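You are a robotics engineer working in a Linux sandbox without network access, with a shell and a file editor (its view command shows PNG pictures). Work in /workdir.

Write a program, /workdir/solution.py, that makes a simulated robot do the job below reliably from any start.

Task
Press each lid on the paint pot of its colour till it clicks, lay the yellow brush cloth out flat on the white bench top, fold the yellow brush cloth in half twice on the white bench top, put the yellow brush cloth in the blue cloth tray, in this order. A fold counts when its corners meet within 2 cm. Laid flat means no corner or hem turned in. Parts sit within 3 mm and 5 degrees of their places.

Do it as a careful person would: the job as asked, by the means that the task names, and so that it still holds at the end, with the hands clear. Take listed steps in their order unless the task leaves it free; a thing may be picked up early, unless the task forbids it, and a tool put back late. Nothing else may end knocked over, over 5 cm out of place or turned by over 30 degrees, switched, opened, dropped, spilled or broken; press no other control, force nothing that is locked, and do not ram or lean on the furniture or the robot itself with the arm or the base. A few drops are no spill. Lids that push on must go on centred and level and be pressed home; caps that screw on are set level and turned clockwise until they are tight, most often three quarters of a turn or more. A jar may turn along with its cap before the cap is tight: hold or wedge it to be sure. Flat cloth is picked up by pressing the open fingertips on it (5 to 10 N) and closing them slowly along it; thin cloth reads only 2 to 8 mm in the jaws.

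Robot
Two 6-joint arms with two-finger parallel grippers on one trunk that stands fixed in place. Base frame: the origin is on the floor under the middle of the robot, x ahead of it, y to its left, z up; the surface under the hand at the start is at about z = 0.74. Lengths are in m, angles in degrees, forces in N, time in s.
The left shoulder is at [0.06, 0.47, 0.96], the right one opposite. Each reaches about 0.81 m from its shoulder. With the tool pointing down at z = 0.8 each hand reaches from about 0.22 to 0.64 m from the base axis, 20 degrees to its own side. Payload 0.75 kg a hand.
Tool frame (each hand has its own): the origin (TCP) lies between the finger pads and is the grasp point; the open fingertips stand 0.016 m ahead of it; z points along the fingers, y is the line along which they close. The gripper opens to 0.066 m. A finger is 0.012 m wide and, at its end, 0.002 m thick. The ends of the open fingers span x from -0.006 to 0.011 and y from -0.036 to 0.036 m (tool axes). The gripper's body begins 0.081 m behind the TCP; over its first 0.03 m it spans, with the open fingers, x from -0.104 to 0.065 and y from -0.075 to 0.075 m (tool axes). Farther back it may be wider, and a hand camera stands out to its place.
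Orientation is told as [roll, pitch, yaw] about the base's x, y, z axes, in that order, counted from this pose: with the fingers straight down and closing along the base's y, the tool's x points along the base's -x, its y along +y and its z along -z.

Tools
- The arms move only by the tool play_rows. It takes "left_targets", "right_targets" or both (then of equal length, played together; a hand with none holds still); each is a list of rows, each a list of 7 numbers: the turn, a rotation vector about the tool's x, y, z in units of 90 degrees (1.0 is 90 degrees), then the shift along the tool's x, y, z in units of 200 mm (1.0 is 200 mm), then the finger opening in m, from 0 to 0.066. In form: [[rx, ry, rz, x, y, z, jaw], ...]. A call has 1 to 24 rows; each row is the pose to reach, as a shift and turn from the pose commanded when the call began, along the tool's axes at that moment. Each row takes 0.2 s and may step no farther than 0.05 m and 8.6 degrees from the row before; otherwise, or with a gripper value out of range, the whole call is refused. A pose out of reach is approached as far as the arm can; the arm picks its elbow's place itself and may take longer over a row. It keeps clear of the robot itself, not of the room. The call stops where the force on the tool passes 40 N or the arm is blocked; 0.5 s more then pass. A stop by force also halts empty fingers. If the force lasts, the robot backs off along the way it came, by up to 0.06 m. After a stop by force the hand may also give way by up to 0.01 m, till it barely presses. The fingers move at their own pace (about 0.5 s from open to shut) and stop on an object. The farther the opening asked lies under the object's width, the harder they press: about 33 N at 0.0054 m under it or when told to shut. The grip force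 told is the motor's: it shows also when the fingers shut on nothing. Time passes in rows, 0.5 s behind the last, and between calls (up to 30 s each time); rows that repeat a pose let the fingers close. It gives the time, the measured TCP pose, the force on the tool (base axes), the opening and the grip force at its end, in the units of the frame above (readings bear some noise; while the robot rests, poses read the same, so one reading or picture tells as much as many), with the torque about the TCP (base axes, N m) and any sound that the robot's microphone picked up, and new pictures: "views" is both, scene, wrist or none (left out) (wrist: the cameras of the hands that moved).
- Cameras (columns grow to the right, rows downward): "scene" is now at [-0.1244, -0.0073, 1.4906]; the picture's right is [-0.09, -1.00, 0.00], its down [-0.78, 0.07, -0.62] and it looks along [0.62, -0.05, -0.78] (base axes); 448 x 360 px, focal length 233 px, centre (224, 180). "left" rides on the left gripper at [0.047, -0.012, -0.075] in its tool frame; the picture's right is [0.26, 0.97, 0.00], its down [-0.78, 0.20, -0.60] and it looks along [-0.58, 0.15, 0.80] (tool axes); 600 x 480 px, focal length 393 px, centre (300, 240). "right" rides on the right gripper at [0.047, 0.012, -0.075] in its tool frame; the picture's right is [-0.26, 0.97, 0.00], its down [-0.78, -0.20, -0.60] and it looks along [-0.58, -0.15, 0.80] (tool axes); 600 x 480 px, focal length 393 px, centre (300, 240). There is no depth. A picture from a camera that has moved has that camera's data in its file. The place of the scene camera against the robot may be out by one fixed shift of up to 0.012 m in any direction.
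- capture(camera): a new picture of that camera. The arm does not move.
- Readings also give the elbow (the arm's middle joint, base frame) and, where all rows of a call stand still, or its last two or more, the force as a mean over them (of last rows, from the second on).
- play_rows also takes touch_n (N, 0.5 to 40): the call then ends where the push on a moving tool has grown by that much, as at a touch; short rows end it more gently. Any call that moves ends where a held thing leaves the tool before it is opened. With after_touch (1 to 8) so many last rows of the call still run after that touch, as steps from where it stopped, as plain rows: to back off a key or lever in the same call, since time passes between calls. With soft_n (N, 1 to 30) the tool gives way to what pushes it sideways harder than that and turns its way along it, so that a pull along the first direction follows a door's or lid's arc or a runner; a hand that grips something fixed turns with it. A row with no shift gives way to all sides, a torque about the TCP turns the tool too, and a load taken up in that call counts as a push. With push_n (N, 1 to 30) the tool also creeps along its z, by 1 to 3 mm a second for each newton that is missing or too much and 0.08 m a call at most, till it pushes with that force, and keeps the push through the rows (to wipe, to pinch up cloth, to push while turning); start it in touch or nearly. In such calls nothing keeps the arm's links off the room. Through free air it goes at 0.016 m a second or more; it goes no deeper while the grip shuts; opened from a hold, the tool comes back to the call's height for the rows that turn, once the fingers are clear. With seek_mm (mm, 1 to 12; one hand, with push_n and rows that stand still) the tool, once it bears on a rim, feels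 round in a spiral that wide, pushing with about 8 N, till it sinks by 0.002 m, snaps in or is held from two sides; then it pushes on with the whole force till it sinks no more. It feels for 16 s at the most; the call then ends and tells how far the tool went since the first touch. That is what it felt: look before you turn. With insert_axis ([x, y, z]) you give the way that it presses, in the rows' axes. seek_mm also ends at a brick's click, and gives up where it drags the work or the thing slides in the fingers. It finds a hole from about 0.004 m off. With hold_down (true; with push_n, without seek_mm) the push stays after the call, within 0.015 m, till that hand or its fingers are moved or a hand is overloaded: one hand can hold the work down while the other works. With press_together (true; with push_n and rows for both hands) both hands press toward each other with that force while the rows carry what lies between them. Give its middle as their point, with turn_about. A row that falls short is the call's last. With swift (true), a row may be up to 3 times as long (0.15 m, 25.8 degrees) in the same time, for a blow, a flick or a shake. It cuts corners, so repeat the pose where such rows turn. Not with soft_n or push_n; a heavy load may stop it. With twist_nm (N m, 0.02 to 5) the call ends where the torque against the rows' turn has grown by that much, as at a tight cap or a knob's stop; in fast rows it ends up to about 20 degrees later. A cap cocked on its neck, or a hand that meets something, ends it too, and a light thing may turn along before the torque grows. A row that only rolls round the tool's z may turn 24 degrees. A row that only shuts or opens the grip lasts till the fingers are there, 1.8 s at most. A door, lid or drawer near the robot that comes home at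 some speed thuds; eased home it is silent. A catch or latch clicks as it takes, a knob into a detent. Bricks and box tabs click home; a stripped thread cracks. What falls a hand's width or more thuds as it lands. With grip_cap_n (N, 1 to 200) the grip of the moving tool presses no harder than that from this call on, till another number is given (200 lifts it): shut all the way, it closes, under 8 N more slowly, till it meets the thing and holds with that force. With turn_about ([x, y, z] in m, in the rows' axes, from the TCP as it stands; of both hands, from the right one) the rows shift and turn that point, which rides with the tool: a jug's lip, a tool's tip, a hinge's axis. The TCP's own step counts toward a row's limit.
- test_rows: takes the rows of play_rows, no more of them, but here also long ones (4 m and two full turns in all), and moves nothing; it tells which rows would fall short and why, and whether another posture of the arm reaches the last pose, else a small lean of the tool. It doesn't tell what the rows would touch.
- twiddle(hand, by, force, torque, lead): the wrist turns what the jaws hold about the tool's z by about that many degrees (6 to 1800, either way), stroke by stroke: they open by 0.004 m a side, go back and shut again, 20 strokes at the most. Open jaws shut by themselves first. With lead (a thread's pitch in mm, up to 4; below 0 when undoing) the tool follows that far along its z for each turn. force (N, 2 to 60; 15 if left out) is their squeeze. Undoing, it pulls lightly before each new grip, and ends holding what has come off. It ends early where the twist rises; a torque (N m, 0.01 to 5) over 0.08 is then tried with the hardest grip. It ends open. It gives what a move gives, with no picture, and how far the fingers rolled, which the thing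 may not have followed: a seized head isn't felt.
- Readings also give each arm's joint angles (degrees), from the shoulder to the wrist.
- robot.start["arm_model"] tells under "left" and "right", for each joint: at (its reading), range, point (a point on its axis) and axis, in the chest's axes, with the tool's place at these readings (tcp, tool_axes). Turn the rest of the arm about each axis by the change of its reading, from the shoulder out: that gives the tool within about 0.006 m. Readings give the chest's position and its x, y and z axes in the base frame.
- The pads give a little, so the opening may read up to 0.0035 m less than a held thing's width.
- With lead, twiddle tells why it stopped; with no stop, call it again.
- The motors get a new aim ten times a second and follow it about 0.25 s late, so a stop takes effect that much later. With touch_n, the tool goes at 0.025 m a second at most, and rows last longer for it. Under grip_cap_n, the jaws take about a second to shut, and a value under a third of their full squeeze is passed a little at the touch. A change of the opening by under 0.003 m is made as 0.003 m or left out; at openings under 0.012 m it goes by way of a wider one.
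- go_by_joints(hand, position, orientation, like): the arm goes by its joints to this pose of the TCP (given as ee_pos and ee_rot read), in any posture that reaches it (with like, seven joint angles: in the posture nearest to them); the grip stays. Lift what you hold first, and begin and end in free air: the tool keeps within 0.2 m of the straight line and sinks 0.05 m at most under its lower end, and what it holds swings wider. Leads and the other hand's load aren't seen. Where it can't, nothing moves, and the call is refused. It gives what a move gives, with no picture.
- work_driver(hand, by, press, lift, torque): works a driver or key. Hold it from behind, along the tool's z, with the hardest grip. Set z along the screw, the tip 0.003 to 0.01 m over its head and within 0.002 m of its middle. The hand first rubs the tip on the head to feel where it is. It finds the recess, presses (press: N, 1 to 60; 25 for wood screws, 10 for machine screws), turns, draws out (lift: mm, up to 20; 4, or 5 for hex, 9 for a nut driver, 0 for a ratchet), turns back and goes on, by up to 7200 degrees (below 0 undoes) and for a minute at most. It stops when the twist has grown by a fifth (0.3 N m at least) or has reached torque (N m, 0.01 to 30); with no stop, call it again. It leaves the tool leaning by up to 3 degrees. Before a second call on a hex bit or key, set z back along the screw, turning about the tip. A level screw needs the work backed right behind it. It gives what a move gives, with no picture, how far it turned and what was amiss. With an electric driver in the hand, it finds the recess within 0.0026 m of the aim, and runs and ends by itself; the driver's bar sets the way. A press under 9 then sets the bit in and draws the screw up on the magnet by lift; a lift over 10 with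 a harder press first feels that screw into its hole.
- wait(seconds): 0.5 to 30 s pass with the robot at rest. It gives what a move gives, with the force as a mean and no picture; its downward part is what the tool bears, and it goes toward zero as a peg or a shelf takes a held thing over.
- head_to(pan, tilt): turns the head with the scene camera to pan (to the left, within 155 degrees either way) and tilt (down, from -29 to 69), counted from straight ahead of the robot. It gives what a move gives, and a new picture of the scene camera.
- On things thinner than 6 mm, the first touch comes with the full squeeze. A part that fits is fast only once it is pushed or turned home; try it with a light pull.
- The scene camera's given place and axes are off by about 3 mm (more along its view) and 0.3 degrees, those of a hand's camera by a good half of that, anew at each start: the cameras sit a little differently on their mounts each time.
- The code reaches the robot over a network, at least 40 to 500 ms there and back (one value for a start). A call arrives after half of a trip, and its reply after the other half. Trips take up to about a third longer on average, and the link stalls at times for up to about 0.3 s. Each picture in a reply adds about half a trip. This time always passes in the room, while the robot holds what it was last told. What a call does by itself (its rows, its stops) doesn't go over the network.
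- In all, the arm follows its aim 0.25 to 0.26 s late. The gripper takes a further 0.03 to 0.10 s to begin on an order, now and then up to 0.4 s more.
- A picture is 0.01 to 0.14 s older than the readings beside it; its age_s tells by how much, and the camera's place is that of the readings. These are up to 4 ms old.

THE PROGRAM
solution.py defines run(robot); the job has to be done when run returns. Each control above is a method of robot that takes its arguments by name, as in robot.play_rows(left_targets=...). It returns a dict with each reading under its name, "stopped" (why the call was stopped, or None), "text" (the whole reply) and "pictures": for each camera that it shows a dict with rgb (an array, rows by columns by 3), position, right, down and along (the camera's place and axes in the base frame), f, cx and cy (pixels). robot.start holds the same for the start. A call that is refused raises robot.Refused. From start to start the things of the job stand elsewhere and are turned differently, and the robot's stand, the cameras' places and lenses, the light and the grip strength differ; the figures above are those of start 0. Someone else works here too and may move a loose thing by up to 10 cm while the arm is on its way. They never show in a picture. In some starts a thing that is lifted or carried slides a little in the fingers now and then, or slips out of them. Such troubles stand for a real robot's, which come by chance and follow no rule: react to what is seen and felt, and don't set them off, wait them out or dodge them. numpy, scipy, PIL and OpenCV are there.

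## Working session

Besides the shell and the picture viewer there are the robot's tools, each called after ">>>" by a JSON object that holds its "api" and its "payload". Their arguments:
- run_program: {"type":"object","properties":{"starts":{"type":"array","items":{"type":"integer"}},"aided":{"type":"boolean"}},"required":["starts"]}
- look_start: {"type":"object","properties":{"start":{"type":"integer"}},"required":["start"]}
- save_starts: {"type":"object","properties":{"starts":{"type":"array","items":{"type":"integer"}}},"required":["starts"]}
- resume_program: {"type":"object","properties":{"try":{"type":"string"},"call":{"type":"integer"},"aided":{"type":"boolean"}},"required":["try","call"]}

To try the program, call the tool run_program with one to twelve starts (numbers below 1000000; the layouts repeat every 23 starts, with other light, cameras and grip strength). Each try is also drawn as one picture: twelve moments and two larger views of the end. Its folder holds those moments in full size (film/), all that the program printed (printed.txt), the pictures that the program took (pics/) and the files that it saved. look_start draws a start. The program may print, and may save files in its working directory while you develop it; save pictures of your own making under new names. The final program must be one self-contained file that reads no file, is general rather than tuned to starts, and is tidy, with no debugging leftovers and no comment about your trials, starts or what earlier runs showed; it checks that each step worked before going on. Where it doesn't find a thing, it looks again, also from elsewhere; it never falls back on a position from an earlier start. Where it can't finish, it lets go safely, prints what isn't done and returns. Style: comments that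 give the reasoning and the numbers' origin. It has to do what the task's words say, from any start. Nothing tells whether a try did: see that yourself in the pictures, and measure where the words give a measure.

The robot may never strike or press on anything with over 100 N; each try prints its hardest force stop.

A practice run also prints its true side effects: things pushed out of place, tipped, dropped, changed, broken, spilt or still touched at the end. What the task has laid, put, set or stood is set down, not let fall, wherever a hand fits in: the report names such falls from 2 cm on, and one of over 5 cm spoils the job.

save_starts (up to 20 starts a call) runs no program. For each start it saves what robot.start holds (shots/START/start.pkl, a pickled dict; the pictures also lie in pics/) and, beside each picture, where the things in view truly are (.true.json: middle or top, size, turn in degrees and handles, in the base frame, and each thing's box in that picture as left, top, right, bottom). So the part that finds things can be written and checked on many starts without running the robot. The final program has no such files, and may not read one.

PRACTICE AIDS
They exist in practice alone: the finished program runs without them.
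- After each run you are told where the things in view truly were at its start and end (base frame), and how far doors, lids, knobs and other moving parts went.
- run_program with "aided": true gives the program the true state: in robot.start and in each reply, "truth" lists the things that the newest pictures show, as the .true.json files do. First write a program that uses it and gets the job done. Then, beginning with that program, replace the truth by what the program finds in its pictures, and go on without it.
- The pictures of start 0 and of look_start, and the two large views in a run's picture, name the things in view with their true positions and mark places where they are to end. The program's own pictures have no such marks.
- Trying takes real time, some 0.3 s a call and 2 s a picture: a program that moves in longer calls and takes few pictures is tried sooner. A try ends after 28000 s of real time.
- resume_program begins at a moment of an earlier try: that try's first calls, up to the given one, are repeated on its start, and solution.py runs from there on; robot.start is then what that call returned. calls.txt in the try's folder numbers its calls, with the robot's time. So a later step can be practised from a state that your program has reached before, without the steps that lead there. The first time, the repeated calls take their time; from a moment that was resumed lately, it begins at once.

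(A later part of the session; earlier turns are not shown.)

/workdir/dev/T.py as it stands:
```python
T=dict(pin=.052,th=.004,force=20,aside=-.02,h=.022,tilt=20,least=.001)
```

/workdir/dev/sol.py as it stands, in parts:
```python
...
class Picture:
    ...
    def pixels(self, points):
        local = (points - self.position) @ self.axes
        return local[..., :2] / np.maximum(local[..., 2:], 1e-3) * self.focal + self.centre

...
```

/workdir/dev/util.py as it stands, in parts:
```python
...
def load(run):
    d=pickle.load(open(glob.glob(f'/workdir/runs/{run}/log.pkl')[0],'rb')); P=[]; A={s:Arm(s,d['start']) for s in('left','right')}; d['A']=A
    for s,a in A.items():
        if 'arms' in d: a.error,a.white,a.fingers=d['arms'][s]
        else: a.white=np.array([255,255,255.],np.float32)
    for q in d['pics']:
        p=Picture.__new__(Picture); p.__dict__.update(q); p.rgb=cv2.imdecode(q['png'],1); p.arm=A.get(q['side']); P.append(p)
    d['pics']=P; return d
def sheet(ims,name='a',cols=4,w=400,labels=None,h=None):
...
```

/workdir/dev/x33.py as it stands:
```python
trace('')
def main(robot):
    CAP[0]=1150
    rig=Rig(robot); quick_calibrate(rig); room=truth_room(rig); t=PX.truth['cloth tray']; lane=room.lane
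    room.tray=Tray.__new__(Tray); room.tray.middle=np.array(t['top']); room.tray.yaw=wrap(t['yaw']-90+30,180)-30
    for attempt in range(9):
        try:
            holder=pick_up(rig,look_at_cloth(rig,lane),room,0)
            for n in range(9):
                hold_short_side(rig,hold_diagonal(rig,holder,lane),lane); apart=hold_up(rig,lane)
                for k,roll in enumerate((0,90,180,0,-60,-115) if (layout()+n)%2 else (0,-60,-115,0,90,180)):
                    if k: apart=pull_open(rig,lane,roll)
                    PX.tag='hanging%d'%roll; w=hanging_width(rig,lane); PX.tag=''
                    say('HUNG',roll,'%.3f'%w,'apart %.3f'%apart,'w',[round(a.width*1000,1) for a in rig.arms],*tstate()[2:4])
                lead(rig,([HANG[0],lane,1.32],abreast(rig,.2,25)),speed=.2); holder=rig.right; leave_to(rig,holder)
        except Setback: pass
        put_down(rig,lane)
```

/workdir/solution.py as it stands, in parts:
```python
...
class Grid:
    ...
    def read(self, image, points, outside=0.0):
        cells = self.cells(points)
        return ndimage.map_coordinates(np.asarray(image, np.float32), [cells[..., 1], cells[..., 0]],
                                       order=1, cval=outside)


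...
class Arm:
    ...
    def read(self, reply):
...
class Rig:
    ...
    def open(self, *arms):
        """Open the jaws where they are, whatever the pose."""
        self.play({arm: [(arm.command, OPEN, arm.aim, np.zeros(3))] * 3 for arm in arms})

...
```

```bash
cd /workdir && cat dev/xe.py dev/xf.py dev/x32.py dev/xu.py; cat build.sh; cat dev/trace.py
```

```text
def cloth(): return PX.truth['yellow brush cloth']
def own(): return np.array(cloth()['own_corners'])
def dists():
    o=own(); return (1000*np.array([norm(o[i]-o[j]) for i,j in((0,1),(1,2),(2,3),(3,0),(0,2),(1,3))])).round()
def tstate():
    try: return ['open',cloth()['lies_open'],'d',dists(),'top',cloth()['top_z']]
    except KeyError: return []
def peek(t,hands=()):
    old=PX.__dict__.get('tag',''); PX.tag=t
    for a in hands: RIG[0].look(a)
    RIG[0].look(); PX.tag=old
def trect(t):
    c=np.array(t.get('centre',t.get('top'))); return np.array([c+i*heading(t['yaw'])*t['size'][0]/2+j*heading(t['yaw']+90)*t['size'][1]/2 for i,j in((1,1),(1,-1),(-1,-1),(-1,1))])
_lac=look_at_cloth
def look_at_cloth(rig,lane):
    old=PX.__dict__.get('tag',''); fr=traceback.extract_stack()[-2]; PX.tag=fr.name+':'+PX.__dict__.get('did',''); o=_lac(rig,lane)
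    say('OUT',PX.tag,'share %.2f'%o.share,(o.size*1000).round(),'yaw %.0f'%o.yaw,'gaps '+' '.join('%.0f'%(o.gap(*k)*1000) for k in o.meetings),*(['seams',o.seams()] if re.search('fold|turn_to|put_in',fr.name) else []),'FLAT' if o.is_flat() else '',*tstate()); PX.tag=old; PX.did=''; return o
_pinch=pinch
def pinch(rig,holds,*a,**k):
    who=traceback.extract_stack()[-2].name
    _pinch(rig,holds,*a,**k); say('PINCH',who,[round(a.width*1000,1) for a in holds])
_init_s=Setback.__init__
def _sb(s,*a):
    _init_s(s,*a); st=[f.name for f in traceback.extract_stack()[:-1] if f.name not in('g','run','main','<module>','call')]
    say('SETBACK',*a,'<'.join(st[::-1][:5]))
Setback.__init__=_sb
def did(names):
    for name in names.split():
        def wrapf(f,name=name):
            def g(*a,**k):
                r=f(*a,**k); PX.did=name; return r
            return g
        globals()[name]=wrapf(globals()[name])
did('lay_out draw_back put_down')
_tt=take_tail
def take_tail(rig,holder,*a):
    PX.tag='tail'; r=_tt(rig,holder,*a); PX.tag=''; arm=rig.other(holder)
    try: d=[norm(own()-h.position).min() for h in(holder,)]
    except KeyError: d=''
    PX.tag='taken'; rig.look(arm); PX.tag=''
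    say('TAIL',arm.side,a[0],'%.3f'%r,'w %.1f %.1f'%(holder.width*1000,arm.width*1000)); return r
_lay=lay
def lay(rig,stance,start,end,length,*a):
    say('LAY w',[round(a.width*1000,1) for a in stance]); return _lay(rig,stance,start,end,length,*a)
_tray=Tray.look
def _tray2(s,rig):
    old=PX.__dict__.get('tag',''); PX.tag='tray'; r=_tray(s,rig); PX.tag=old; t=PX.truth.get('cloth tray')
    say('TRAY',r,*([s.middle[:2],'yaw %.0f'%s.yaw] if r else []),len(s.pictures),*(['true',t['top'][:2],wrap(t['yaw']-90+30,180)-30] if t else []),*tstate()); return r
Tray.look=_tray2
_slide=Tray.slide
def _slide2(s,rig,m,yaw):
    say('SLIDE from',s.middle[:2],'%.0f'%s.yaw,'to',m[:2],'%.0f'%yaw); _slide(s,rig,m,yaw)
Tray.slide=_slide2
trace('lay_flaps')
def truth_room(rig):
    rig.look(); st=PX.truth['paint pot strip']
    pots={c:Round(POT,np.array(st['centre'])+[0,0,.017]+k*.0595*heading(st['yaw'])) for c,k in zip(COLOURS,(-1.5,-.5,.5,1.5))}
    return Room(pots,trect(PX.truth['paint pot board'])[:,1].min())

_go=Rig.go
def _go2(s,arm,*a,**k):
    if traceback.extract_stack()[-2].name=='take_tail' and k.get('jaw')==0.0: PX.tag='lowered'; s.look(arm)
    _go(s,arm,*a,**k)
Rig.go=_go2
TRAYS={0: [0.457, -0.447], 1: [0.461, -0.383], 2: [0.418, -0.507], 3: [0.431, -0.383], 4: [0.448, -0.339], 5: [0.449, -0.436], 6: [0.447, -0.472], 7: [0.453, -0.508], 8: [0.435, -0.346], 9: [0.421, -0.414], 10: [0.432, -0.369], 11: [0.461, -0.425], 12: [0.441, -0.393], 13: [0.452, -0.467], 14: [0.419, -0.444], 15: [0.428, -0.404], 16: [0.439, -0.505], 17: [0.418, -0.404], 18: [0.451, -0.487], 19: [0.448, -0.418], 20: [0.447, -0.302], 21: [0.454, -0.452], 22: [0.421, -0.439]}

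def layout(): return min(TRAYS,key=lambda s:norm(np.array(TRAYS[s])-PX.truth['cloth tray']['top'][:2]))
F={}
def mm(v): return (np.asarray(v)*1000).round().astype(int)
def note(t,hands=(),look=True):
    """corner offsets in the cloth's own frame (toward the open end, toward its first left), mm; layers bottom to top"""
    if look: peek(t,hands)
    o=own()[F['I']]; z=mm(o[:,2]-BENCH_Z); R=turn(np.radians(F['rot'])*UP)
    if F['stage']==1:
        F['err']=max(norm(o[1]-o[0]),norm(o[2]-o[3])); F['flat']=max(norm((o[1]-o[0])[:2]),norm((o[2]-o[3])[:2]))
        say('F1',t,'L',mm((o[1]-o[0])@R)[:2],'R',mm((o[2]-o[3])@R)[:2],'z',z,'max %.0f/%.0f'%(F['flat']*1000,F['err']*1000),'base %.0f'%(norm(o[0]-o[3])*1000),'open',cloth()['lies_open'],'top',cloth()['top_z'])
    else:
        F['err']=norm(o[:,None]-o).max(); F['flat']=norm((o[:,None]-o)[...,:2]).max()
        say('F2',t,*[mm((o[k]-o[0])@R)[:2] for k in(1,2,3)],'z',z,'max %.0f/%.0f'%(F['flat']*1000,F['err']*1000),'at',mm(o[0][:2]),'open',cloth()['lies_open'],'top',cloth()['top_z'])
def begin_folds():
    o=own(); c=o-o.mean(0)
    F['I']=[int(np.argmax(c@[e,s,0])) for e,s in((1,1),(-1,1),(-1,-1),(1,-1))]; F['stage']=1; F['rot']=0   # bottom L, top L, top R, bottom R
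_te=take_edge
def take_edge(rig,edges,*a,**k):
    o0=own(); pin=_te(rig,edges,*a,**k); peek('pinched',edges); o=own()[F['I']]
    for arm,(p,w) in edges.items():
        near=norm(o-arm.position)<.1
        say('EDGE',arm.side,'pin %.3f'%pin,'from tip (in,aside,up)',*[mm((c-arm.position)@np.array([w,np.cross(UP,w),UP]).T) for c in o[near]])
    say('   moved',*[mm(v)[:2] for v in (own()-o0)[F['I']]]); return pin
_fc=far_corners
def far_corners(rig,lane):
    PX.tag='ahead'; c=_fc(rig,lane); rig.look(); PX.tag=''; o=own()[F['I']]
    say('AHEAD',*[mm(v[:2]) for v in c.values()],'true',*[mm(v[:2]) for v in o[[0,3]]]); return c
_ro=roll_out
def roll_out(rig,places,way,layers):
    note('held',places); say('   tips',*[mm(a.position-BENCH_Z*UP) for a in places]); _ro(rig,places,way,layers)
def follow(name,rot=None,stage=None):
    f=globals()[name]
    def g(rig,outline,*a):
        if name=='fold_first': begin_folds()
        if stage: F['stage']=stage
        PX.did=name; o=f(rig,outline,*a)
        if rot is not None: F['rot']=rot+o.yaw
        note(name,look=False); return o
    globals()[name]=g
follow('fold_first',0); follow('turn_half_fold',-90); follow('fold_second',None,2); follow('turn_to_tray',90); follow('put_in_tray',90)
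trace('')
_pu=pick_up
def pick_up(rig,outline,room,n):
    a=_pu(rig,outline,room,n); say('PICK',n,'share %.2f'%outline.share,'w %.1f'%(a.width*1000)); return a
_hw=hanging_width
def hanging_width(rig,lane):
    PX.tag='hanging'; w=_hw(rig,lane); PX.tag=''
    say('HUNG %.3f'%w,'apart %.3f'%norm(rig.left.position-rig.right.position),'w',[round(a.width*1000,1) for a in rig.arms],*tstate()); return w
_iron=iron
def iron(rig,places,way,layers):
    note('rolled'); _iron(rig,places,way,layers)
def passes(*a):
    try: check_fold(*a); say('CHECK ok')
    except Setback: pass
def main(robot):
    global TOW_ASIDE
    CAP[0]=2700
    rig=Rig(robot); k=layout(); cycle=0; layered=False
    if k in(0,1,2,5,6,9,11,12,14,15,16,22): quick_calibrate(rig); room=truth_room(rig)
    else:
        calibrate(rig); say('CALIBRATED'); lids,pots,pictures=uncover_pots(rig); say('FOUND',list(lids),list(pots)); close_pots(rig,lids,pots); say('LIDS')
        room=Room(pots,board_edge(rig,pictures)); say('ROOM',room.board,room.strip_end)
    for attempt in range(20):
        TOW_ASIDE=(.02,.035)[(k+cycle)%2]
        try:
            was,layered=layered,False
            room.clear(rig); o=spread(rig,room,attempt,was); layered=True
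            cycle+=1; say('VARIANT',k,'aside',TOW_ASIDE)
            o=fold_first(rig,o,room.lane); passes(o,(LONG/2-.002,SHORT+.002),80)
            if F['flat']>.03: raise Setback('bad fold 1')
            o=turn_half_fold(rig,o,room)
            o=fold_second(rig,o,room.lane); passes(o,(SHORT/2+.002,LONG/2),400)
            if F['flat']>.06: raise Setback('bad fold 2')
            o=turn_to_tray(rig,o,room); close_up(rig,o,'bench')
            o=put_in_tray(rig,o,room.tray); say('INTRAY',(o.size*1000).round(),'yaw %.0f'%o.yaw,'inside %.3f'%room.tray.inside(o.points).min(),'seams',o.seams()); close_up(rig,o,'tray')
            if k in(3,4,8,20,21): room.restore(rig); note('restored'); put_down(rig,room.lane); say('RESTORED'); return
        except Setback: pass
        except robot.Refused as e: say('REFUSED',e)
        put_down(rig,room.lane)
def view_of(point,yaw,lean,off,distance):
    axes=tool_axes(yaw,lean,yaw); a=np.radians(lean+off)
    return point-distance*(np.sin(a)*heading(yaw)-np.cos(a)*UP)-axes@[.047,0,-.091],axes
def close_up(rig,o,t):
    """the corner where the four meet (near left): from above, from the open side, from the short side"""
    k=o.meetings[-1,1]+.015*(o.ahead-o.across)+.006*UP; arm=rig.right; park(rig,rig.left)
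    try:
        PX.tag='above'+t; look_from(rig,arm,[view_of(k,o.yaw,-20,22,.17)])
        PX.tag='open'+t; look_from(rig,arm,[view_of(k,o.yaw,5,36,.17)])
        if t=='bench': park(rig,arm); arm=rig.left
        PX.tag='short'+t; look_from(rig,arm,[view_of(k,o.yaw-90,8,36,.18)])
    finally: PX.tag=''
#!/bin/bash
# build.sh final | build.sh dev/xN.py [more files]
cd /workdir
if [ "$1" = final ]; then cat src/*.py > solution.py; else cat src/*.py dev/proxy.py dev/state.py "$@" > solution.py; fi
cat src/*.py > dev/sol.py; python3 -m py_compile solution.py; date
def short(r):
    if isinstance(r,Round): return '<%s top %s tilt %.0f s%.2f>'%('lid' if r.shape is LID else 'pot',fmt(r.top),r.tilt,r.score)
    if isinstance(r,dict): return '{'+' '.join('%s:%s'%(getattr(k,'side',k),short(v)) for k,v in r.items())+'}'
    if isinstance(r,(tuple,list)): return '('+' '.join(short(x) for x in r[:8])+')'
    if isinstance(r,np.ndarray) and r.size>12: return 'arr'
    if isinstance(r,Arm): return r.side
    if isinstance(r,Picture): return 'pic%d'%r.n
    s=fmt(r); return '.' if s.startswith('<') else s
def trace(names,args=False):
    for name in names.split():
        def wrapf(f,name=name):
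            def g(*a,**k):
                old=PX.__dict__.get('tag',''); PX.tag=name
                if args: say(name+'<-',short(a[1:]))
                r=f(*a,**k); PX.tag=old; say(name,'->',short(r)); return r
            return g
        globals()[name]=wrapf(globals()[name])
def truth_line(*names):
    try:
        RIG[0].look(); say('TRUTH',*[(n,PX.truth[n]['centre'],PX.truth[n].get('tilt')) for n in names if n in PX.truth])
    except Exception as e: say('no truth',e)
```

```bash
cd /workdir && python3 - <<'E'
s=open('dev/xf.py').read(); l=[x for x in s.split('\n') if x.startswith('def layout')][0]
open('dev/xf.py','w').write(s.replace(l+'\n','')); open('dev/xe.py','a').write('\n'+l+'\n')
E
cat dev/undef.py | head -30; sed -i 's#python3 -m py_compile solution.py; date#python3 -m py_compile solution.py; (cd dev; python3 undef.py ../solution.py); date#' build.sh; ./build.sh dev/trace.py dev/cache.py dev/xe.py dev/x33.py
for s in 1 3 5 8 11 20 21; do echo == $s; grep -hE "F2 turn_to_tray|F2 put_in|INTRAY|VARIANT|PINCH take_edge" runs/047_start$s/printed.txt | tail -8 | cut -c1-170; done
```

```text
import sys,builtins,symtable,ast,re
src=open(sys.argv[1]).read(); top=symtable.symtable(src,'x','exec')
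G={s.get_name() for s in top.get_symbols() if s.is_assigned() or s.is_imported() or s.is_namespace()}|set(dir(builtins)); used=set()
def walk(t):
    for s in t.get_symbols():
        if s.is_referenced() and (s.is_global() or t is top):
            used.add(s.get_name())
            if s.get_name() not in G: print('undefined',s.get_name(),'in',t.get_name())
    for c in t.get_children(): walk(c)
walk(top); print('unused:',sorted(G-set(dir(builtins))-used))
print('long lines:',[i+1 for i,l in enumerate(src.split('\n')) if len(l)>120])
undefined TRAYS in layout
undefined TRAYS in lambda
unused: ['JOB', 'builtins', 'os', 'peek', 'resumed', 'tag', 'truth_line']
long lines: [316, 879, 2112, 2117, 2140, 2153, 2162, 2177, 2178, 2181, 2238, 2251, 2254, 2260, 2267, 2268, 2269, 2276, 2304, 2306, 2326, 2350, 2353, 2354, 2361, 2385, 2394, 2417]
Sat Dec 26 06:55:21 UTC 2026
== 1
== 3
== 5
== 8
== 11
== 20
== 21
```

```bash
cd /workdir && cat dev/v17.py dev/v16.py; cat runs/046_start0/printed.txt | cut -c1-200 | head -20; ls runs | tail -30 | tr '\n' ' '
```

```text
# zooms round the packet: v17.py COLS HALF CAMS run:tagregex ...
from util import *
import sys
ims=[];lab=[]; H=float(sys.argv[2])
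for r in sys.argv[4:]:
    r,tag=r.split(':',1); d=load(r)
    for p in d['pics']:
        t=p.truth.get('yellow brush cloth')
        if p.side[0] in sys.argv[3] and t and re.fullmatch(tag,p.tag):
            o=np.array(t['own_corners']); k=(o.mean(0)*.3+.7*np.array(t['centre'])) if H>.08 else o.mean(0); u,v=p.pixels(k); s=int(H*p.focal/norm(k-p.position))
            if not(0<u<600 and 0<v<480) or s>399: continue
            im=np.pad(p.rgb,((400,400),(400,400),(0,0)))[int(v)+400-s:int(v)+400+s,int(u)+400-s:int(u)+400+s]; z=480/(2*s); im=cv2.resize(im,(480,480),interpolation=cv2.INTER_CUBIC)
            for c in o: cv2.circle(im,tuple(((p.pixels(c)-[int(u)-s,int(v)-s])*z).astype(int).clip(-999,9999).tolist()),2,(0,0,255),-1)
            ims.append(im); lab.append('%s %d %s %s'%(r[-2:],p.n,p.tag[-12:],p.side[0]))
c=int(sys.argv[1]); sheet(ims,'a',c,1900//c,lab)
from util import *
import sys
ims=[];lab=[]
for r in sys.argv[2:]:
    r,ns=r.split(':'); d=load(r); ns=[int(n) for n in ns.split(',')]
    for p in d['pics']:
        if p.n in ns:
            im=p.rgb.copy(); t=p.truth.get('yellow brush cloth')
            if t:
                for c in np.array(t['own_corners']): cv2.circle(im,tuple(p.pixels(c).astype(int).clip(-999,9999).tolist()),2 if p.side=='scene' else 3,(0,0,255),-1)
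            ims.append(im); lab.append('%s %d %s %s'%(r[-2:],p.n,p.tag,p.side[0]))
c=int(sys.argv[1]); sheet(ims,'a',c,1900//c,lab)
042_start6 042_start9 043_start0 044_start0 045_start0 046_start0 047_start1 047_start11 047_start12 047_start14 047_start15 047_start2 047_start20 047_start21 047_start3 047_start4 047_start5 047_start8 048_start0 048_start1 048_start11 048_start12 048_start14 048_start15 048_start16 048_start2 048_start22 048_start5 048_start6 048_start9 12:- PLAN cloth: pinch tip, hang, lay tail on bench, other hand pinches tail (=corner); repeat until diagonal held; stretch, lay flaps, take flap tip adjacent (short edge), lay flat by dragging; re-lay from clean corners; fold1 along x; fold2; carry. Free corr
```

```bash
cd /workdir && python3 - <<'E'
s=open('dev/xf.py').read(); l=[x for x in s.split('\n') if x.startswith('TRAYS=')]
print(len(l)); 
e=open('dev/xe.py').read(); print('TRAYS=' in e)
if l:
    open('dev/xf.py','w').write(s.replace(l[0]+'\n','')); open('dev/xe.py','a').write(l[0]+'\n')
E
cat dev/sm; RE="F2 (turn_to|put)|INTRAY|VARIANT|PINCH take_edge|EDGE right pin 0.05|moved" N=170 dev/sm 047 1 3 5 8 11 20 21 | grep -B5 -A1 "F2 put" | grep -v "^--"
```

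```text
1
False
#!/bin/bash
# sm RUN starts... : short summaries
r=$1; shift; for s in "$@"; do echo "== $s"; grep -E "${RE:-OUT|etback|HUNG|Error}" /workdir/runs/${r}_start$s/log.txt | sed -E 's/\. / /g; s/\.\]/]/g; s/  +/ /g; s/^\[([0-9]+) ([0-9]+)\/[0-9]+\]/\1 \2s/; s/OUT //' | cut -c1-${N:-130}; done
453 1008s moved [-6 2] [-6 3] [30 1] [19 14]
497 1090s F2 turn_to_tray [-12 6] [-9 5] [-3 -2] z [1 3 5 4] max 14/14 at [360 -50] open 0.27 top 0.765
517 1132s PINCH take_edge [3.9]
519 1132s EDGE right pin 0.050 from tip (in,aside,up)
519 1132s moved [ 1 -8] [ 1 -8] [ 1 -8] [ 0 -7]
533 1158s F2 put_in_tray [-18 10] [-18 11] [-15 1] z [ 5 7 9 10] max 21/22 at [ 396 -340] open 0.26 top 0.778
533 1158s INTRAY [146 215] yaw -11 inside -0.003 seams 16
491 984s moved [-3 5] [-3 5] [21 7] [25 13]
538 1070s F2 turn_to_tray [-7 5] [-3 5] [ 1 -3] z [1 2 3 8] max 11/13 at [368 -65] open 0.27 top 0.769
558 1111s PINCH take_edge [3]
560 1111s EDGE right pin 0.050 from tip (in,aside,up)
560 1111s moved [-2 3] [-2 3] [-2 3] [-2 3]
574 1135s F2 put_in_tray [-19 7] [-17 9] [-15 0] z [ 8 6 8 13] max 20/20 at [ 390 -349] open 0.26 top 0.781
574 1135s INTRAY [146 212] yaw -10 inside 0.007 seams 78
481 1084s moved [-4 6] [-5 6] [20 6] [20 16]
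527 1171s F2 turn_to_tray [-10 6] [-3 4] [ 2 -2] z [1 5 5 8] max 14/15 at [356 -50] open 0.27 top 0.763
546 1213s PINCH take_edge [3.3]
548 1213s EDGE right pin 0.050 from tip (in,aside,up)
548 1213s moved [-3 -7] [-2 -7] [-2 -6] [-2 -6]
562 1239s F2 put_in_tray [-17 9] [-9 8] [-6 0] z [ 5 10 10 13] max 19/20 at [ 371 -352] open 0.26 top 0.779
562 1239s INTRAY [149 210] yaw -7 inside 0.014 seams 19
504 928s moved [-6 2] [-5 2] [24 9] [18 11]
551 1007s F2 turn_to_tray [-2 -6] [-8 5] [-7 -4] z [2 3 3 7] max 13/13 at [363 -44] open 0.27 top 0.763
571 1045s PINCH take_edge [4.5]
573 1045s EDGE right pin 0.050 from tip (in,aside,up)
573 1045s moved [ 0 -7] [ 0 -6] [-1 -7] [ 0 -6]
587 1068s F2 put_in_tray [-21 7] [-26 16] [-24 8] z [ 7 7 7 12] max 30/30 at [ 376 -348] open 0.26 top 0.774
587 1068s INTRAY [148 221] yaw -3 inside 0.018 seams 132
350 706s moved [-3 4] [-4 5] [32 6] [36 17]
397 788s F2 turn_to_tray [-2 7] [-1 4] [ -1 -11] z [1 4 4 7] max 18/18 at [353 -49] open 0.27 top 0.757
417 828s PINCH take_edge [11.9]
419 828s EDGE right pin 0.050 from tip (in,aside,up)
419 828s moved [-2 -5] [-2 -5] [-3 -4] [-3 -3]
433 852s F2 put_in_tray [-2 6] [-23 11] [-23 1] z [ 5 12 8 10] max 26/26 at [ 399 -325] open 0.25 top 0.772
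433 852s INTRAY [143 211] yaw -12 inside -0.009 seams 228
590 1112s moved [-4 6] [-4 7] [23 9] [36 20]
637 1189s F2 turn_to_tray [-5 3] [-4 3] [-6 -9] z [ 1 3 5 19] max 12/21 at [362 -49] open 0.27 top 0.765
659 1228s PINCH take_edge [3]
661 1228s EDGE right pin 0.050 from tip (in,aside,up)
661 1228s moved [5 3] [5 4] [5 3] [4 4]
675 1250s F2 put_in_tray [-16 8] [-16 7] [-18 -4] z [ 5 6 8 21] max 18/24 at [ 371 -340] open 0.26 top 0.78
675 1250s INTRAY [146 210] yaw -5 inside 0.019 seams 93
615 1126s moved [-7 6] [-7 6] [40 5] [34 19]
662 1201s F2 turn_to_tray [-6 3] [1 3] [-3 -4] z [ 1 2 3 13] max 8/13 at [364 -47] open 0.26 top 0.766
681 1235s PINCH take_edge [4.8]
683 1235s EDGE right pin 0.050 from tip (in,aside,up)
683 1235s moved [-2 -7] [-1 -6] [-2 -7] [-2 -7]
697 1257s F2 put_in_tray [-17 10] [-19 12] [-27 6] z [ 9 5 6 18] max 27/29 at [ 403 -335] open 0.26 top 0.776
697 1257s INTRAY [153 215] yaw -12 inside -0.015 seams 111
```

```bash
cd /workdir/dev && python3 - <<'E'
from util import *
ims=[];lab=[]
for s,c in((1,519),(3,560),(5,548),(8,573),(11,419),(20,661),(21,683)):
    d=load('047_start%d'%s)
    ps=[p for p in d['pics'] if p.tag=='pinched' and p.side=='right'][-1:]
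    ps+=[p for p in d['pics'] if p.tag=='abovetray'][-1:]
    for p in ps:
        ims.append(p.rgb[100:480,60:540] if p.tag=='pinched' else p.rgb[:475]); lab.append('%d %d %s'%(s,p.n,p.tag))
ims=[cv2.resize(i,(480,380)) for i in ims]
sheet(ims,'a',4,475,lab)
E
```

```text
(no output)
```

View /workdir/dev/a.png

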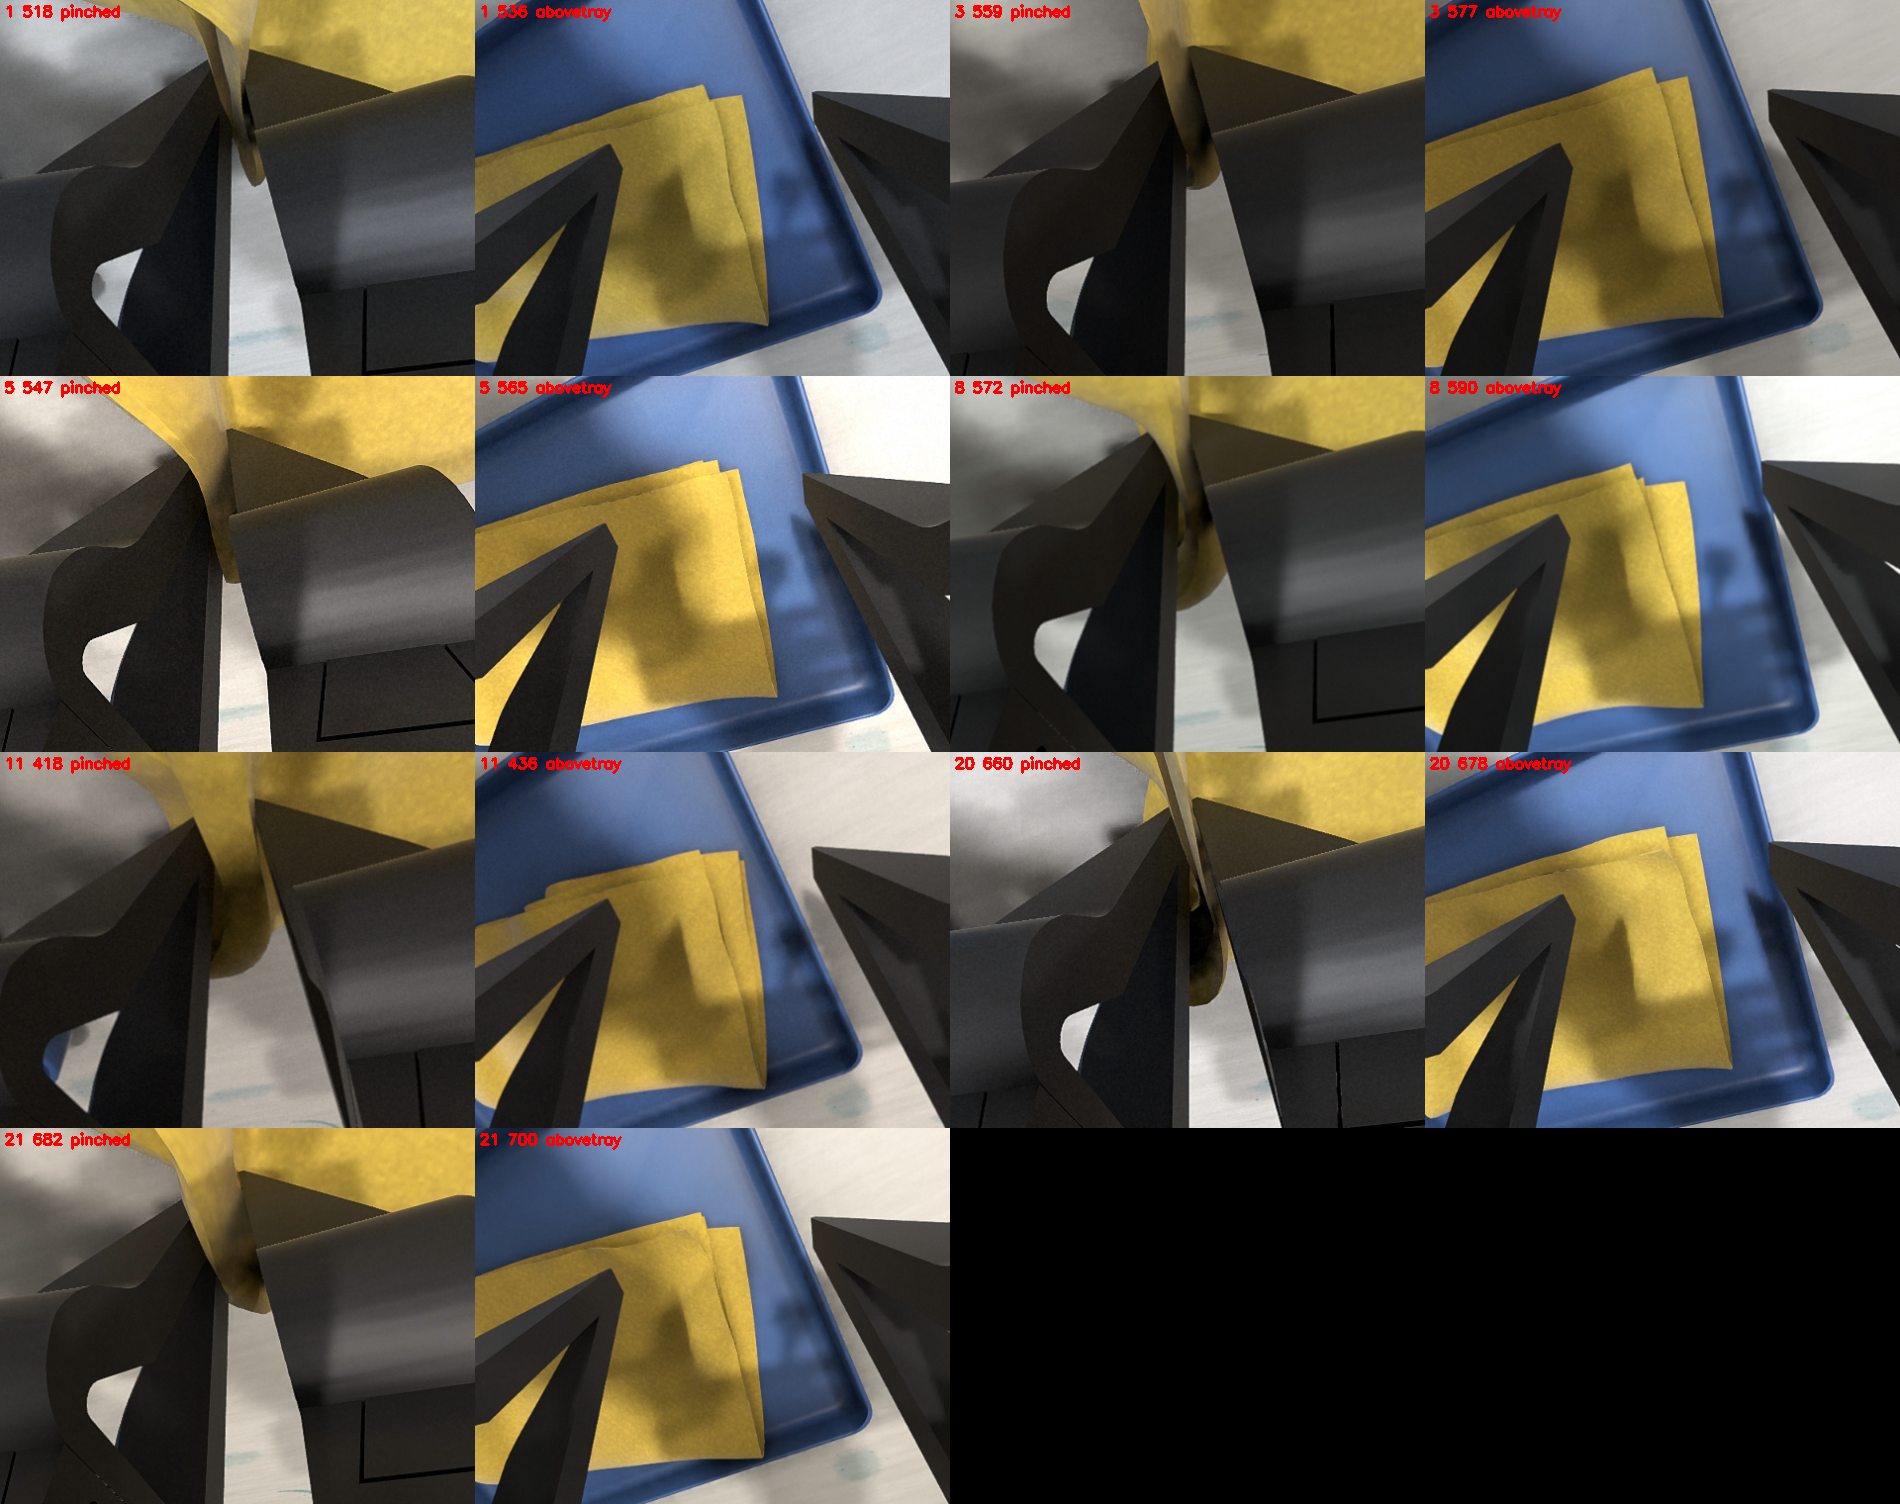

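```bash
cd /workdir/dev && python3 - <<'E'
from util import *
ims=[];lab=[]
def ortho(p,c,z,H=.14,n=470):
    g=np.linspace(H,-H,n); X,Y=np.meshgrid(c[0]+g,c[1]+g,indexing='ij'); P=np.dstack([X,Y,np.full_like(X,z)])
    im=cv2.remap(p.rgb,p.pixels(P).astype(np.float32),None,cv2.INTER_CUBIC)
    for o in np.array(p.truth['yellow brush cloth']['own_corners']): cv2.circle(im,(int((c[1]+H-o[1])/(2*H)*n),int((c[0]+H-o[0])/(2*H)*n)),2,(255,0,0),-1)
    return im
for s in (1,3,8,11,21,5):
    d=load('047_start%d'%s); P=d['pics']
    k=[i for i,p in enumerate(P) if p.tag=='abovetray'][-1]
    tr=[p for p in P[:k] if p.tag=='tray' and p.side=='right'][-2:]
    print(s,[(p.n,p.side,p.tag) for p in P[k-6:k]])
    for p in tr:
        c=p.truth['yellow brush cloth']['centre']; ims.append(ortho(p,c,.752)); lab.append('%d %d'%(s,p.n))
sheet(ims,'a',4,470,lab)
E
```

```text
1 [(518, 'right', 'pinched'), (519, 'scene', 'pinched'), (526, 'scene', 'tray'), (529, 'right', 'tray'), (532, 'right', 'tray'), (533, 'scene', '')]
3 [(559, 'right', 'pinched'), (560, 'scene', 'pinched'), (567, 'scene', 'tray'), (570, 'right', 'tray'), (573, 'right', 'tray'), (574, 'scene', '')]
8 [(572, 'right', 'pinched'), (573, 'scene', 'pinched'), (580, 'scene', 'tray'), (583, 'right', 'tray'), (586, 'right', 'tray'), (587, 'scene', '')]
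11 [(418, 'right', 'pinched'), (419, 'scene', 'pinched'), (426, 'scene', 'tray'), (429, 'right', 'tray'), (432, 'right', 'tray'), (433, 'scene', '')]
21 [(682, 'right', 'pinched'), (683, 'scene', 'pinched'), (690, 'scene', 'tray'), (693, 'right', 'tray'), (696, 'right', 'tray'), (697, 'scene', '')]
5 [(547, 'right', 'pinched'), (548, 'scene', 'pinched'), (555, 'scene', 'tray'), (558, 'right', 'tray'), (561, 'right', 'tray'), (562, 'scene', '')]
```

View /workdir/dev/a.png

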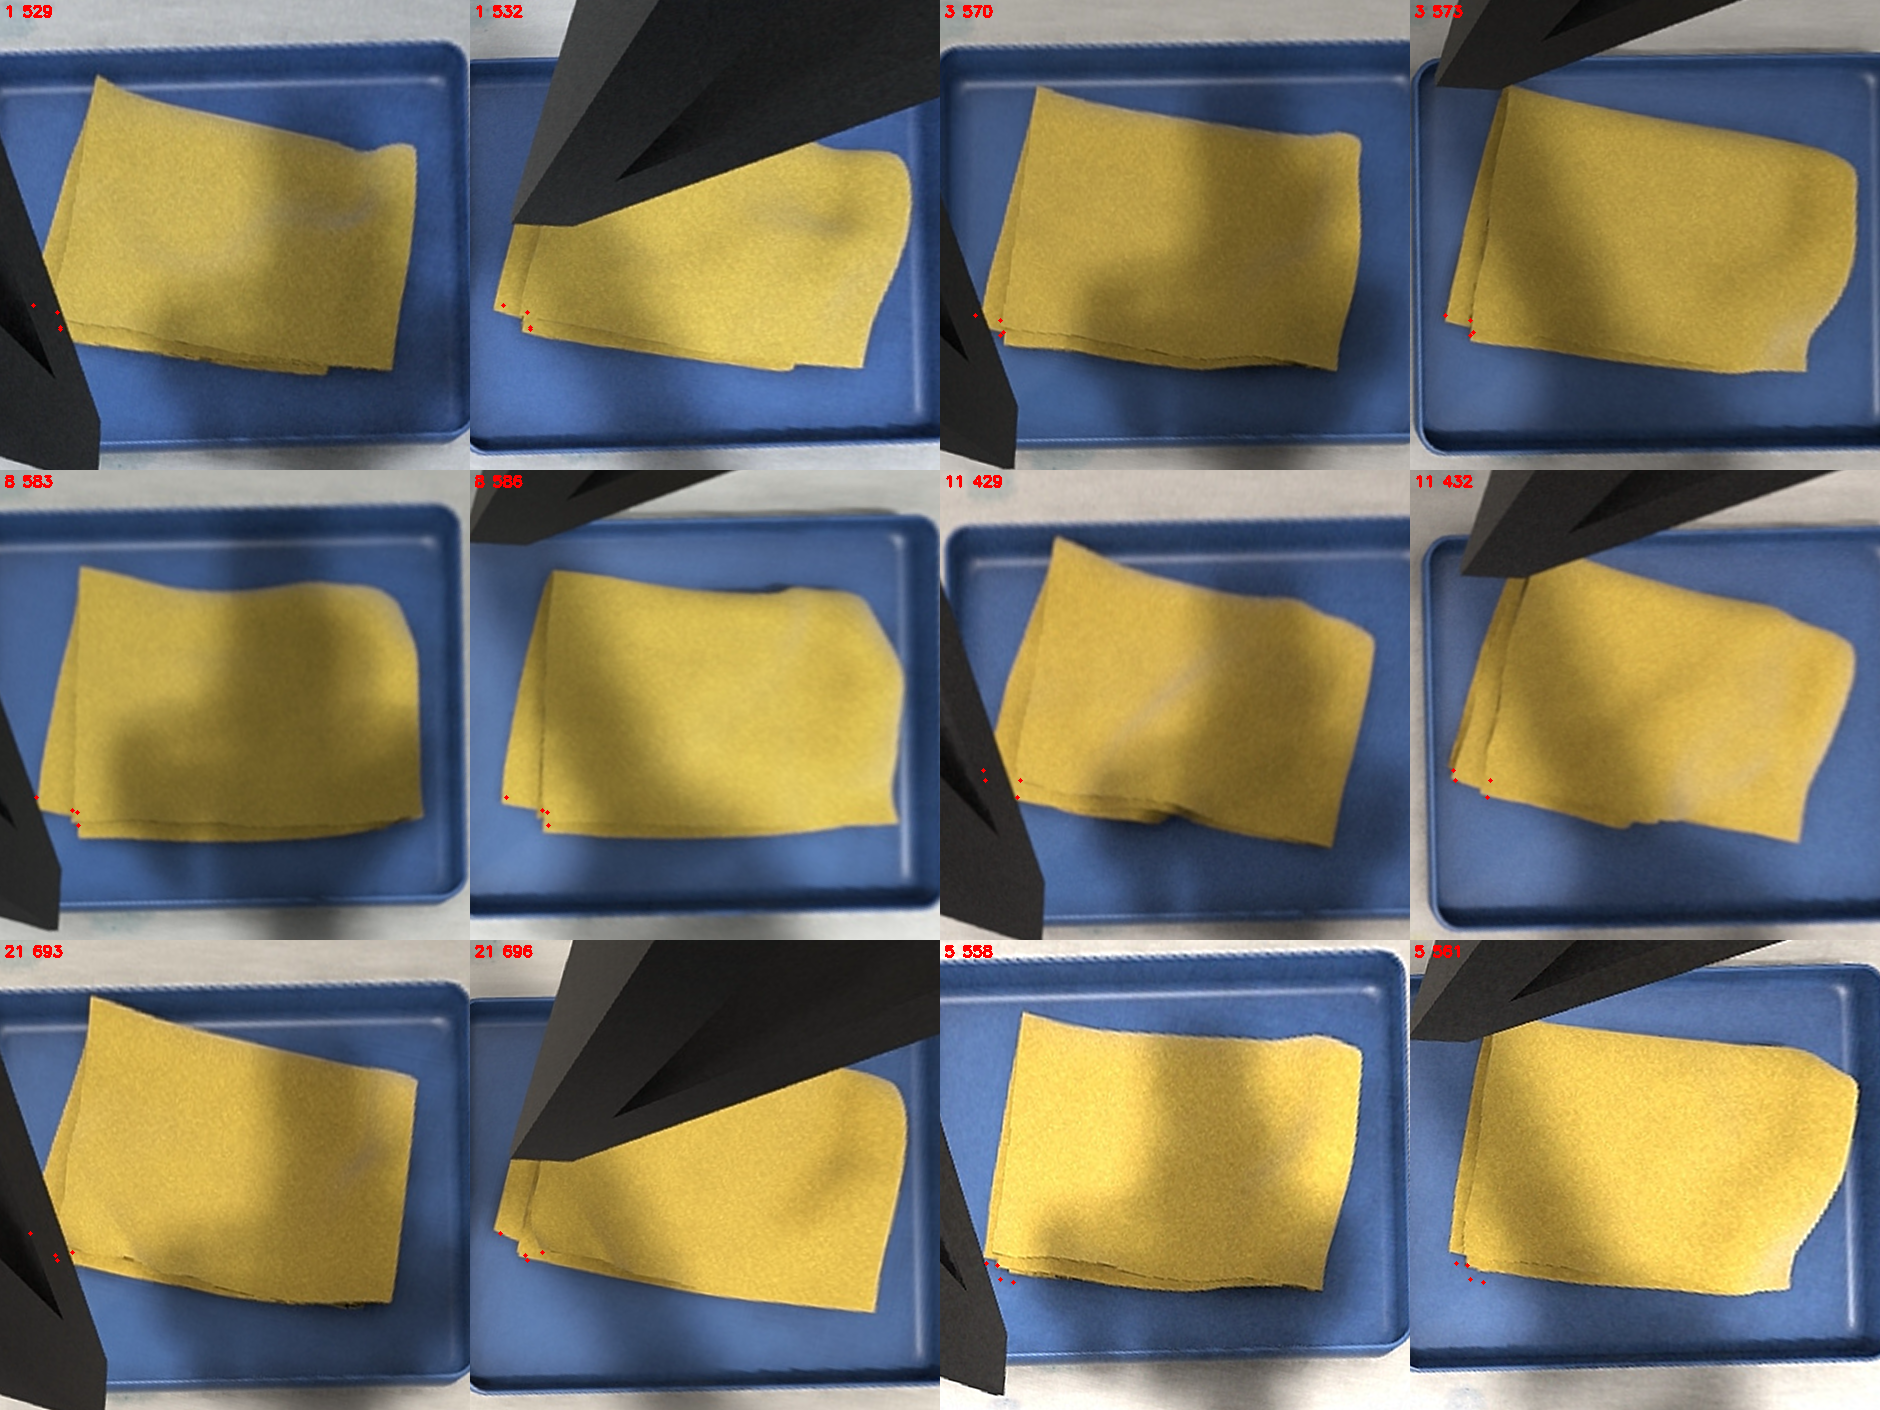

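```bash
cd /workdir && echo "T=dict(pin=.05,th=.0036,force=20,aside=.018,h=.022,tilt=20,least=.001)" > dev/T.py && ./build.sh dev/trace.py dev/cache.py dev/xe.py dev/xf.py dev/x31.py dev/T.py | grep -v long
```

```text
unused: ['JOB', 'builtins', 'layout', 'os', 'quick_calibrate', 'tag', 'truth_line']
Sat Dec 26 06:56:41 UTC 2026
```

>>> {"api": "resume_program", "payload": {"try": "045_start0", "call": 225, "aided": true}}

```text
start 0: the program ran to its end; ended at 490 s after 31 calls; force stops 0; side effects: none; picture: runs/049_start0/film.png
truly, at the start (base frame, m): paint pot strip middle [0.441, 0.382, 0.765], turned -73.0 degrees; blue pot lid middle [0.354, 0.2, 0.754], turned 95.0 degrees; green pot lid middle [0.365, 0.109, 0.754], turned -119.0 degrees; red pot lid middle [0.316, 0.373, 0.751], turned 53.0 degrees; black pot lid middle [0.347, 0.267, 0.754], turned 95.0 degrees; yellow brush cloth middle [0.495, -0.048, 0.763], its own corners [[0.417, -0.129, 0.741], [0.49, -0.067, 0.741], [0.587, 0.026, 0.747], [0.415, -0.086, 0.757]], 22% lying open; white bench top top [0.6, -0.23, 0.74], turned -90.0 degrees; cloth tray top [0.457, -0.447, 0.744], turned -116.0 degrees; paint pot board middle [0.395, 0.238, 0.744], turned -85.0 degrees
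truly, at the end (base frame, m): paint pot strip middle [0.441, 0.382, 0.765], turned -73.0 degrees; blue pot lid middle [0.354, 0.2, 0.754], turned 95.0 degrees; green pot lid middle [0.365, 0.109, 0.754], turned -119.0 degrees; red pot lid middle [0.316, 0.373, 0.751], turned 53.0 degrees; black pot lid middle [0.347, 0.267, 0.754], turned 95.0 degrees; yellow brush cloth middle [0.419, -0.469, 0.749], its own corners [[0.385, -0.355, 0.753], [0.393, -0.348, 0.745], [0.39, -0.357, 0.745], [0.415, -0.349, 0.745]], 26% lying open; white bench top top [0.6, -0.23, 0.74], turned -90.0 degrees; cloth tray top [0.443, -0.474, 0.744], turned -115.0 degrees; paint pot board middle [0.395, 0.238, 0.744], turned -85.0 degrees; blue cloth tray middle [0.443, -0.474, 0.752], turned -115.0 degrees
```

```bash
cd /workdir && RE="F2|PINCH|moved|pin|Error|SETB" N=170 dev/sm 049 0; RE="F2|PINCH|moved|pin|Error|SETB" N=170 dev/sm 046 0
```

```text
== 0
234 446s F2 begin [-1 13] [-1 6] [ 4 10] z [ 1 2 3 14] max 13/17 at [ 521 -132] open 0.27 top 0.76
234 446s {'pin': 0.05, 'th': 0.0036, 'force': 20, 'aside': 0.018, 'h': 0.022, 'tilt': 20, 'least': 0.001}
239 469s PINCH edge [3]
241 469s F2 pinched [-1 14] [-2 6] [ 0 10] z [ 1 2 3 12] max 14/15 at [ 510 -137] open 0.22 top 0.796
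241 469s moved [-11 -5] [-11 -4] [-12 -5] [-15 -4]
244 474s F2 tow1 [-8 9] [-8 2] [-11 4] z [1 1 3 8] max 13/14 at [ 437 -274] open 0.22 top 0.82
247 478s F2 tow2 [-19 -8] [-19 -17] [-24 -18] z [ 5 5 5 13] max 30/31 at [ 413 -350] open 0.24 top 0.791
249 482s F2 opened [-21 -8] [-20 -17] [-25 -17] z [ 5 5 5 13] max 31/32 at [ 415 -349] open 0.26 top 0.771
256 489s F2 end [-21 -6] [-21 -16] [-26 -15] z [ 5 5 5 13] max 31/32 at [ 415 -349] open 0.26 top 0.771
== 0
234 446s F2 begin [-1 13] [-1 6] [ 4 11] z [ 1 2 3 14] max 13/17 at [ 521 -132] open 0.27 top 0.76
234 446s {'pin': 0.052, 'th': 0.004, 'force': 20, 'aside': -0.02, 'h': 0.022, 'tilt': 20, 'least': 0.001}
240 466s PINCH edge [12.2]
242 466s F2 pinched [-1 14] [-1 6] [ 6 12] z [ 1 2 3 14] max 14/19 at [ 520 -132] open 0.24 top 0.782
242 466s moved [-1 0] [-1 1] [-1 0] [1 1]
245 471s F2 tow1 [-1 14] [-2 7] [ 7 13] z [ 1 5 3 13] max 14/19 at [ 465 -264] open 0.24 top 0.804
248 475s F2 tow2 [-4 5] [-4 1] [4 6] z [ 5 7 7 17] max 9/14 at [ 421 -349] open 0.25 top 0.774
250 480s F2 opened [-4 4] [-3 0] [4 5] z [ 5 7 7 17] max 9/14 at [ 421 -349] open 0.26 top 0.776
257 486s F2 end [-4 4] [-3 0] [4 5] z [ 5 7 7 17] max 9/14 at [ 421 -349] open 0.26 top 0.776
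```

```bash
cd /workdir/dev && python3 - <<'E'
from util import *
ims=[];lab=[]
for r in ('049_start0','046_start0'):
  d=load(r)
  for side in ('right','scene'):
    for p in d['pics']:
        if p.side==side and p.tag in('pinched','tow1','tow2','opened'):
            if side=='scene':
                u,v=p.pixels(np.array(p.truth['yellow brush cloth']['centre'])).astype(int); im=np.pad(p.rgb,((99,99),(99,99),(0,0)))[v+99-40:v+99+40,u+99-50:u+99+50]
            else: im=p.rgb
            ims.append(cv2.resize(im,(475,380),interpolation=cv2.INTER_CUBIC)); lab.append('%s %d %s'%(r[:3],p.n,p.tag))
    if side=='right': ims.append(0*ims[-1]); lab.append('')
sheet(ims,'a',4,475,lab)
E
```

```text
(no output)
```

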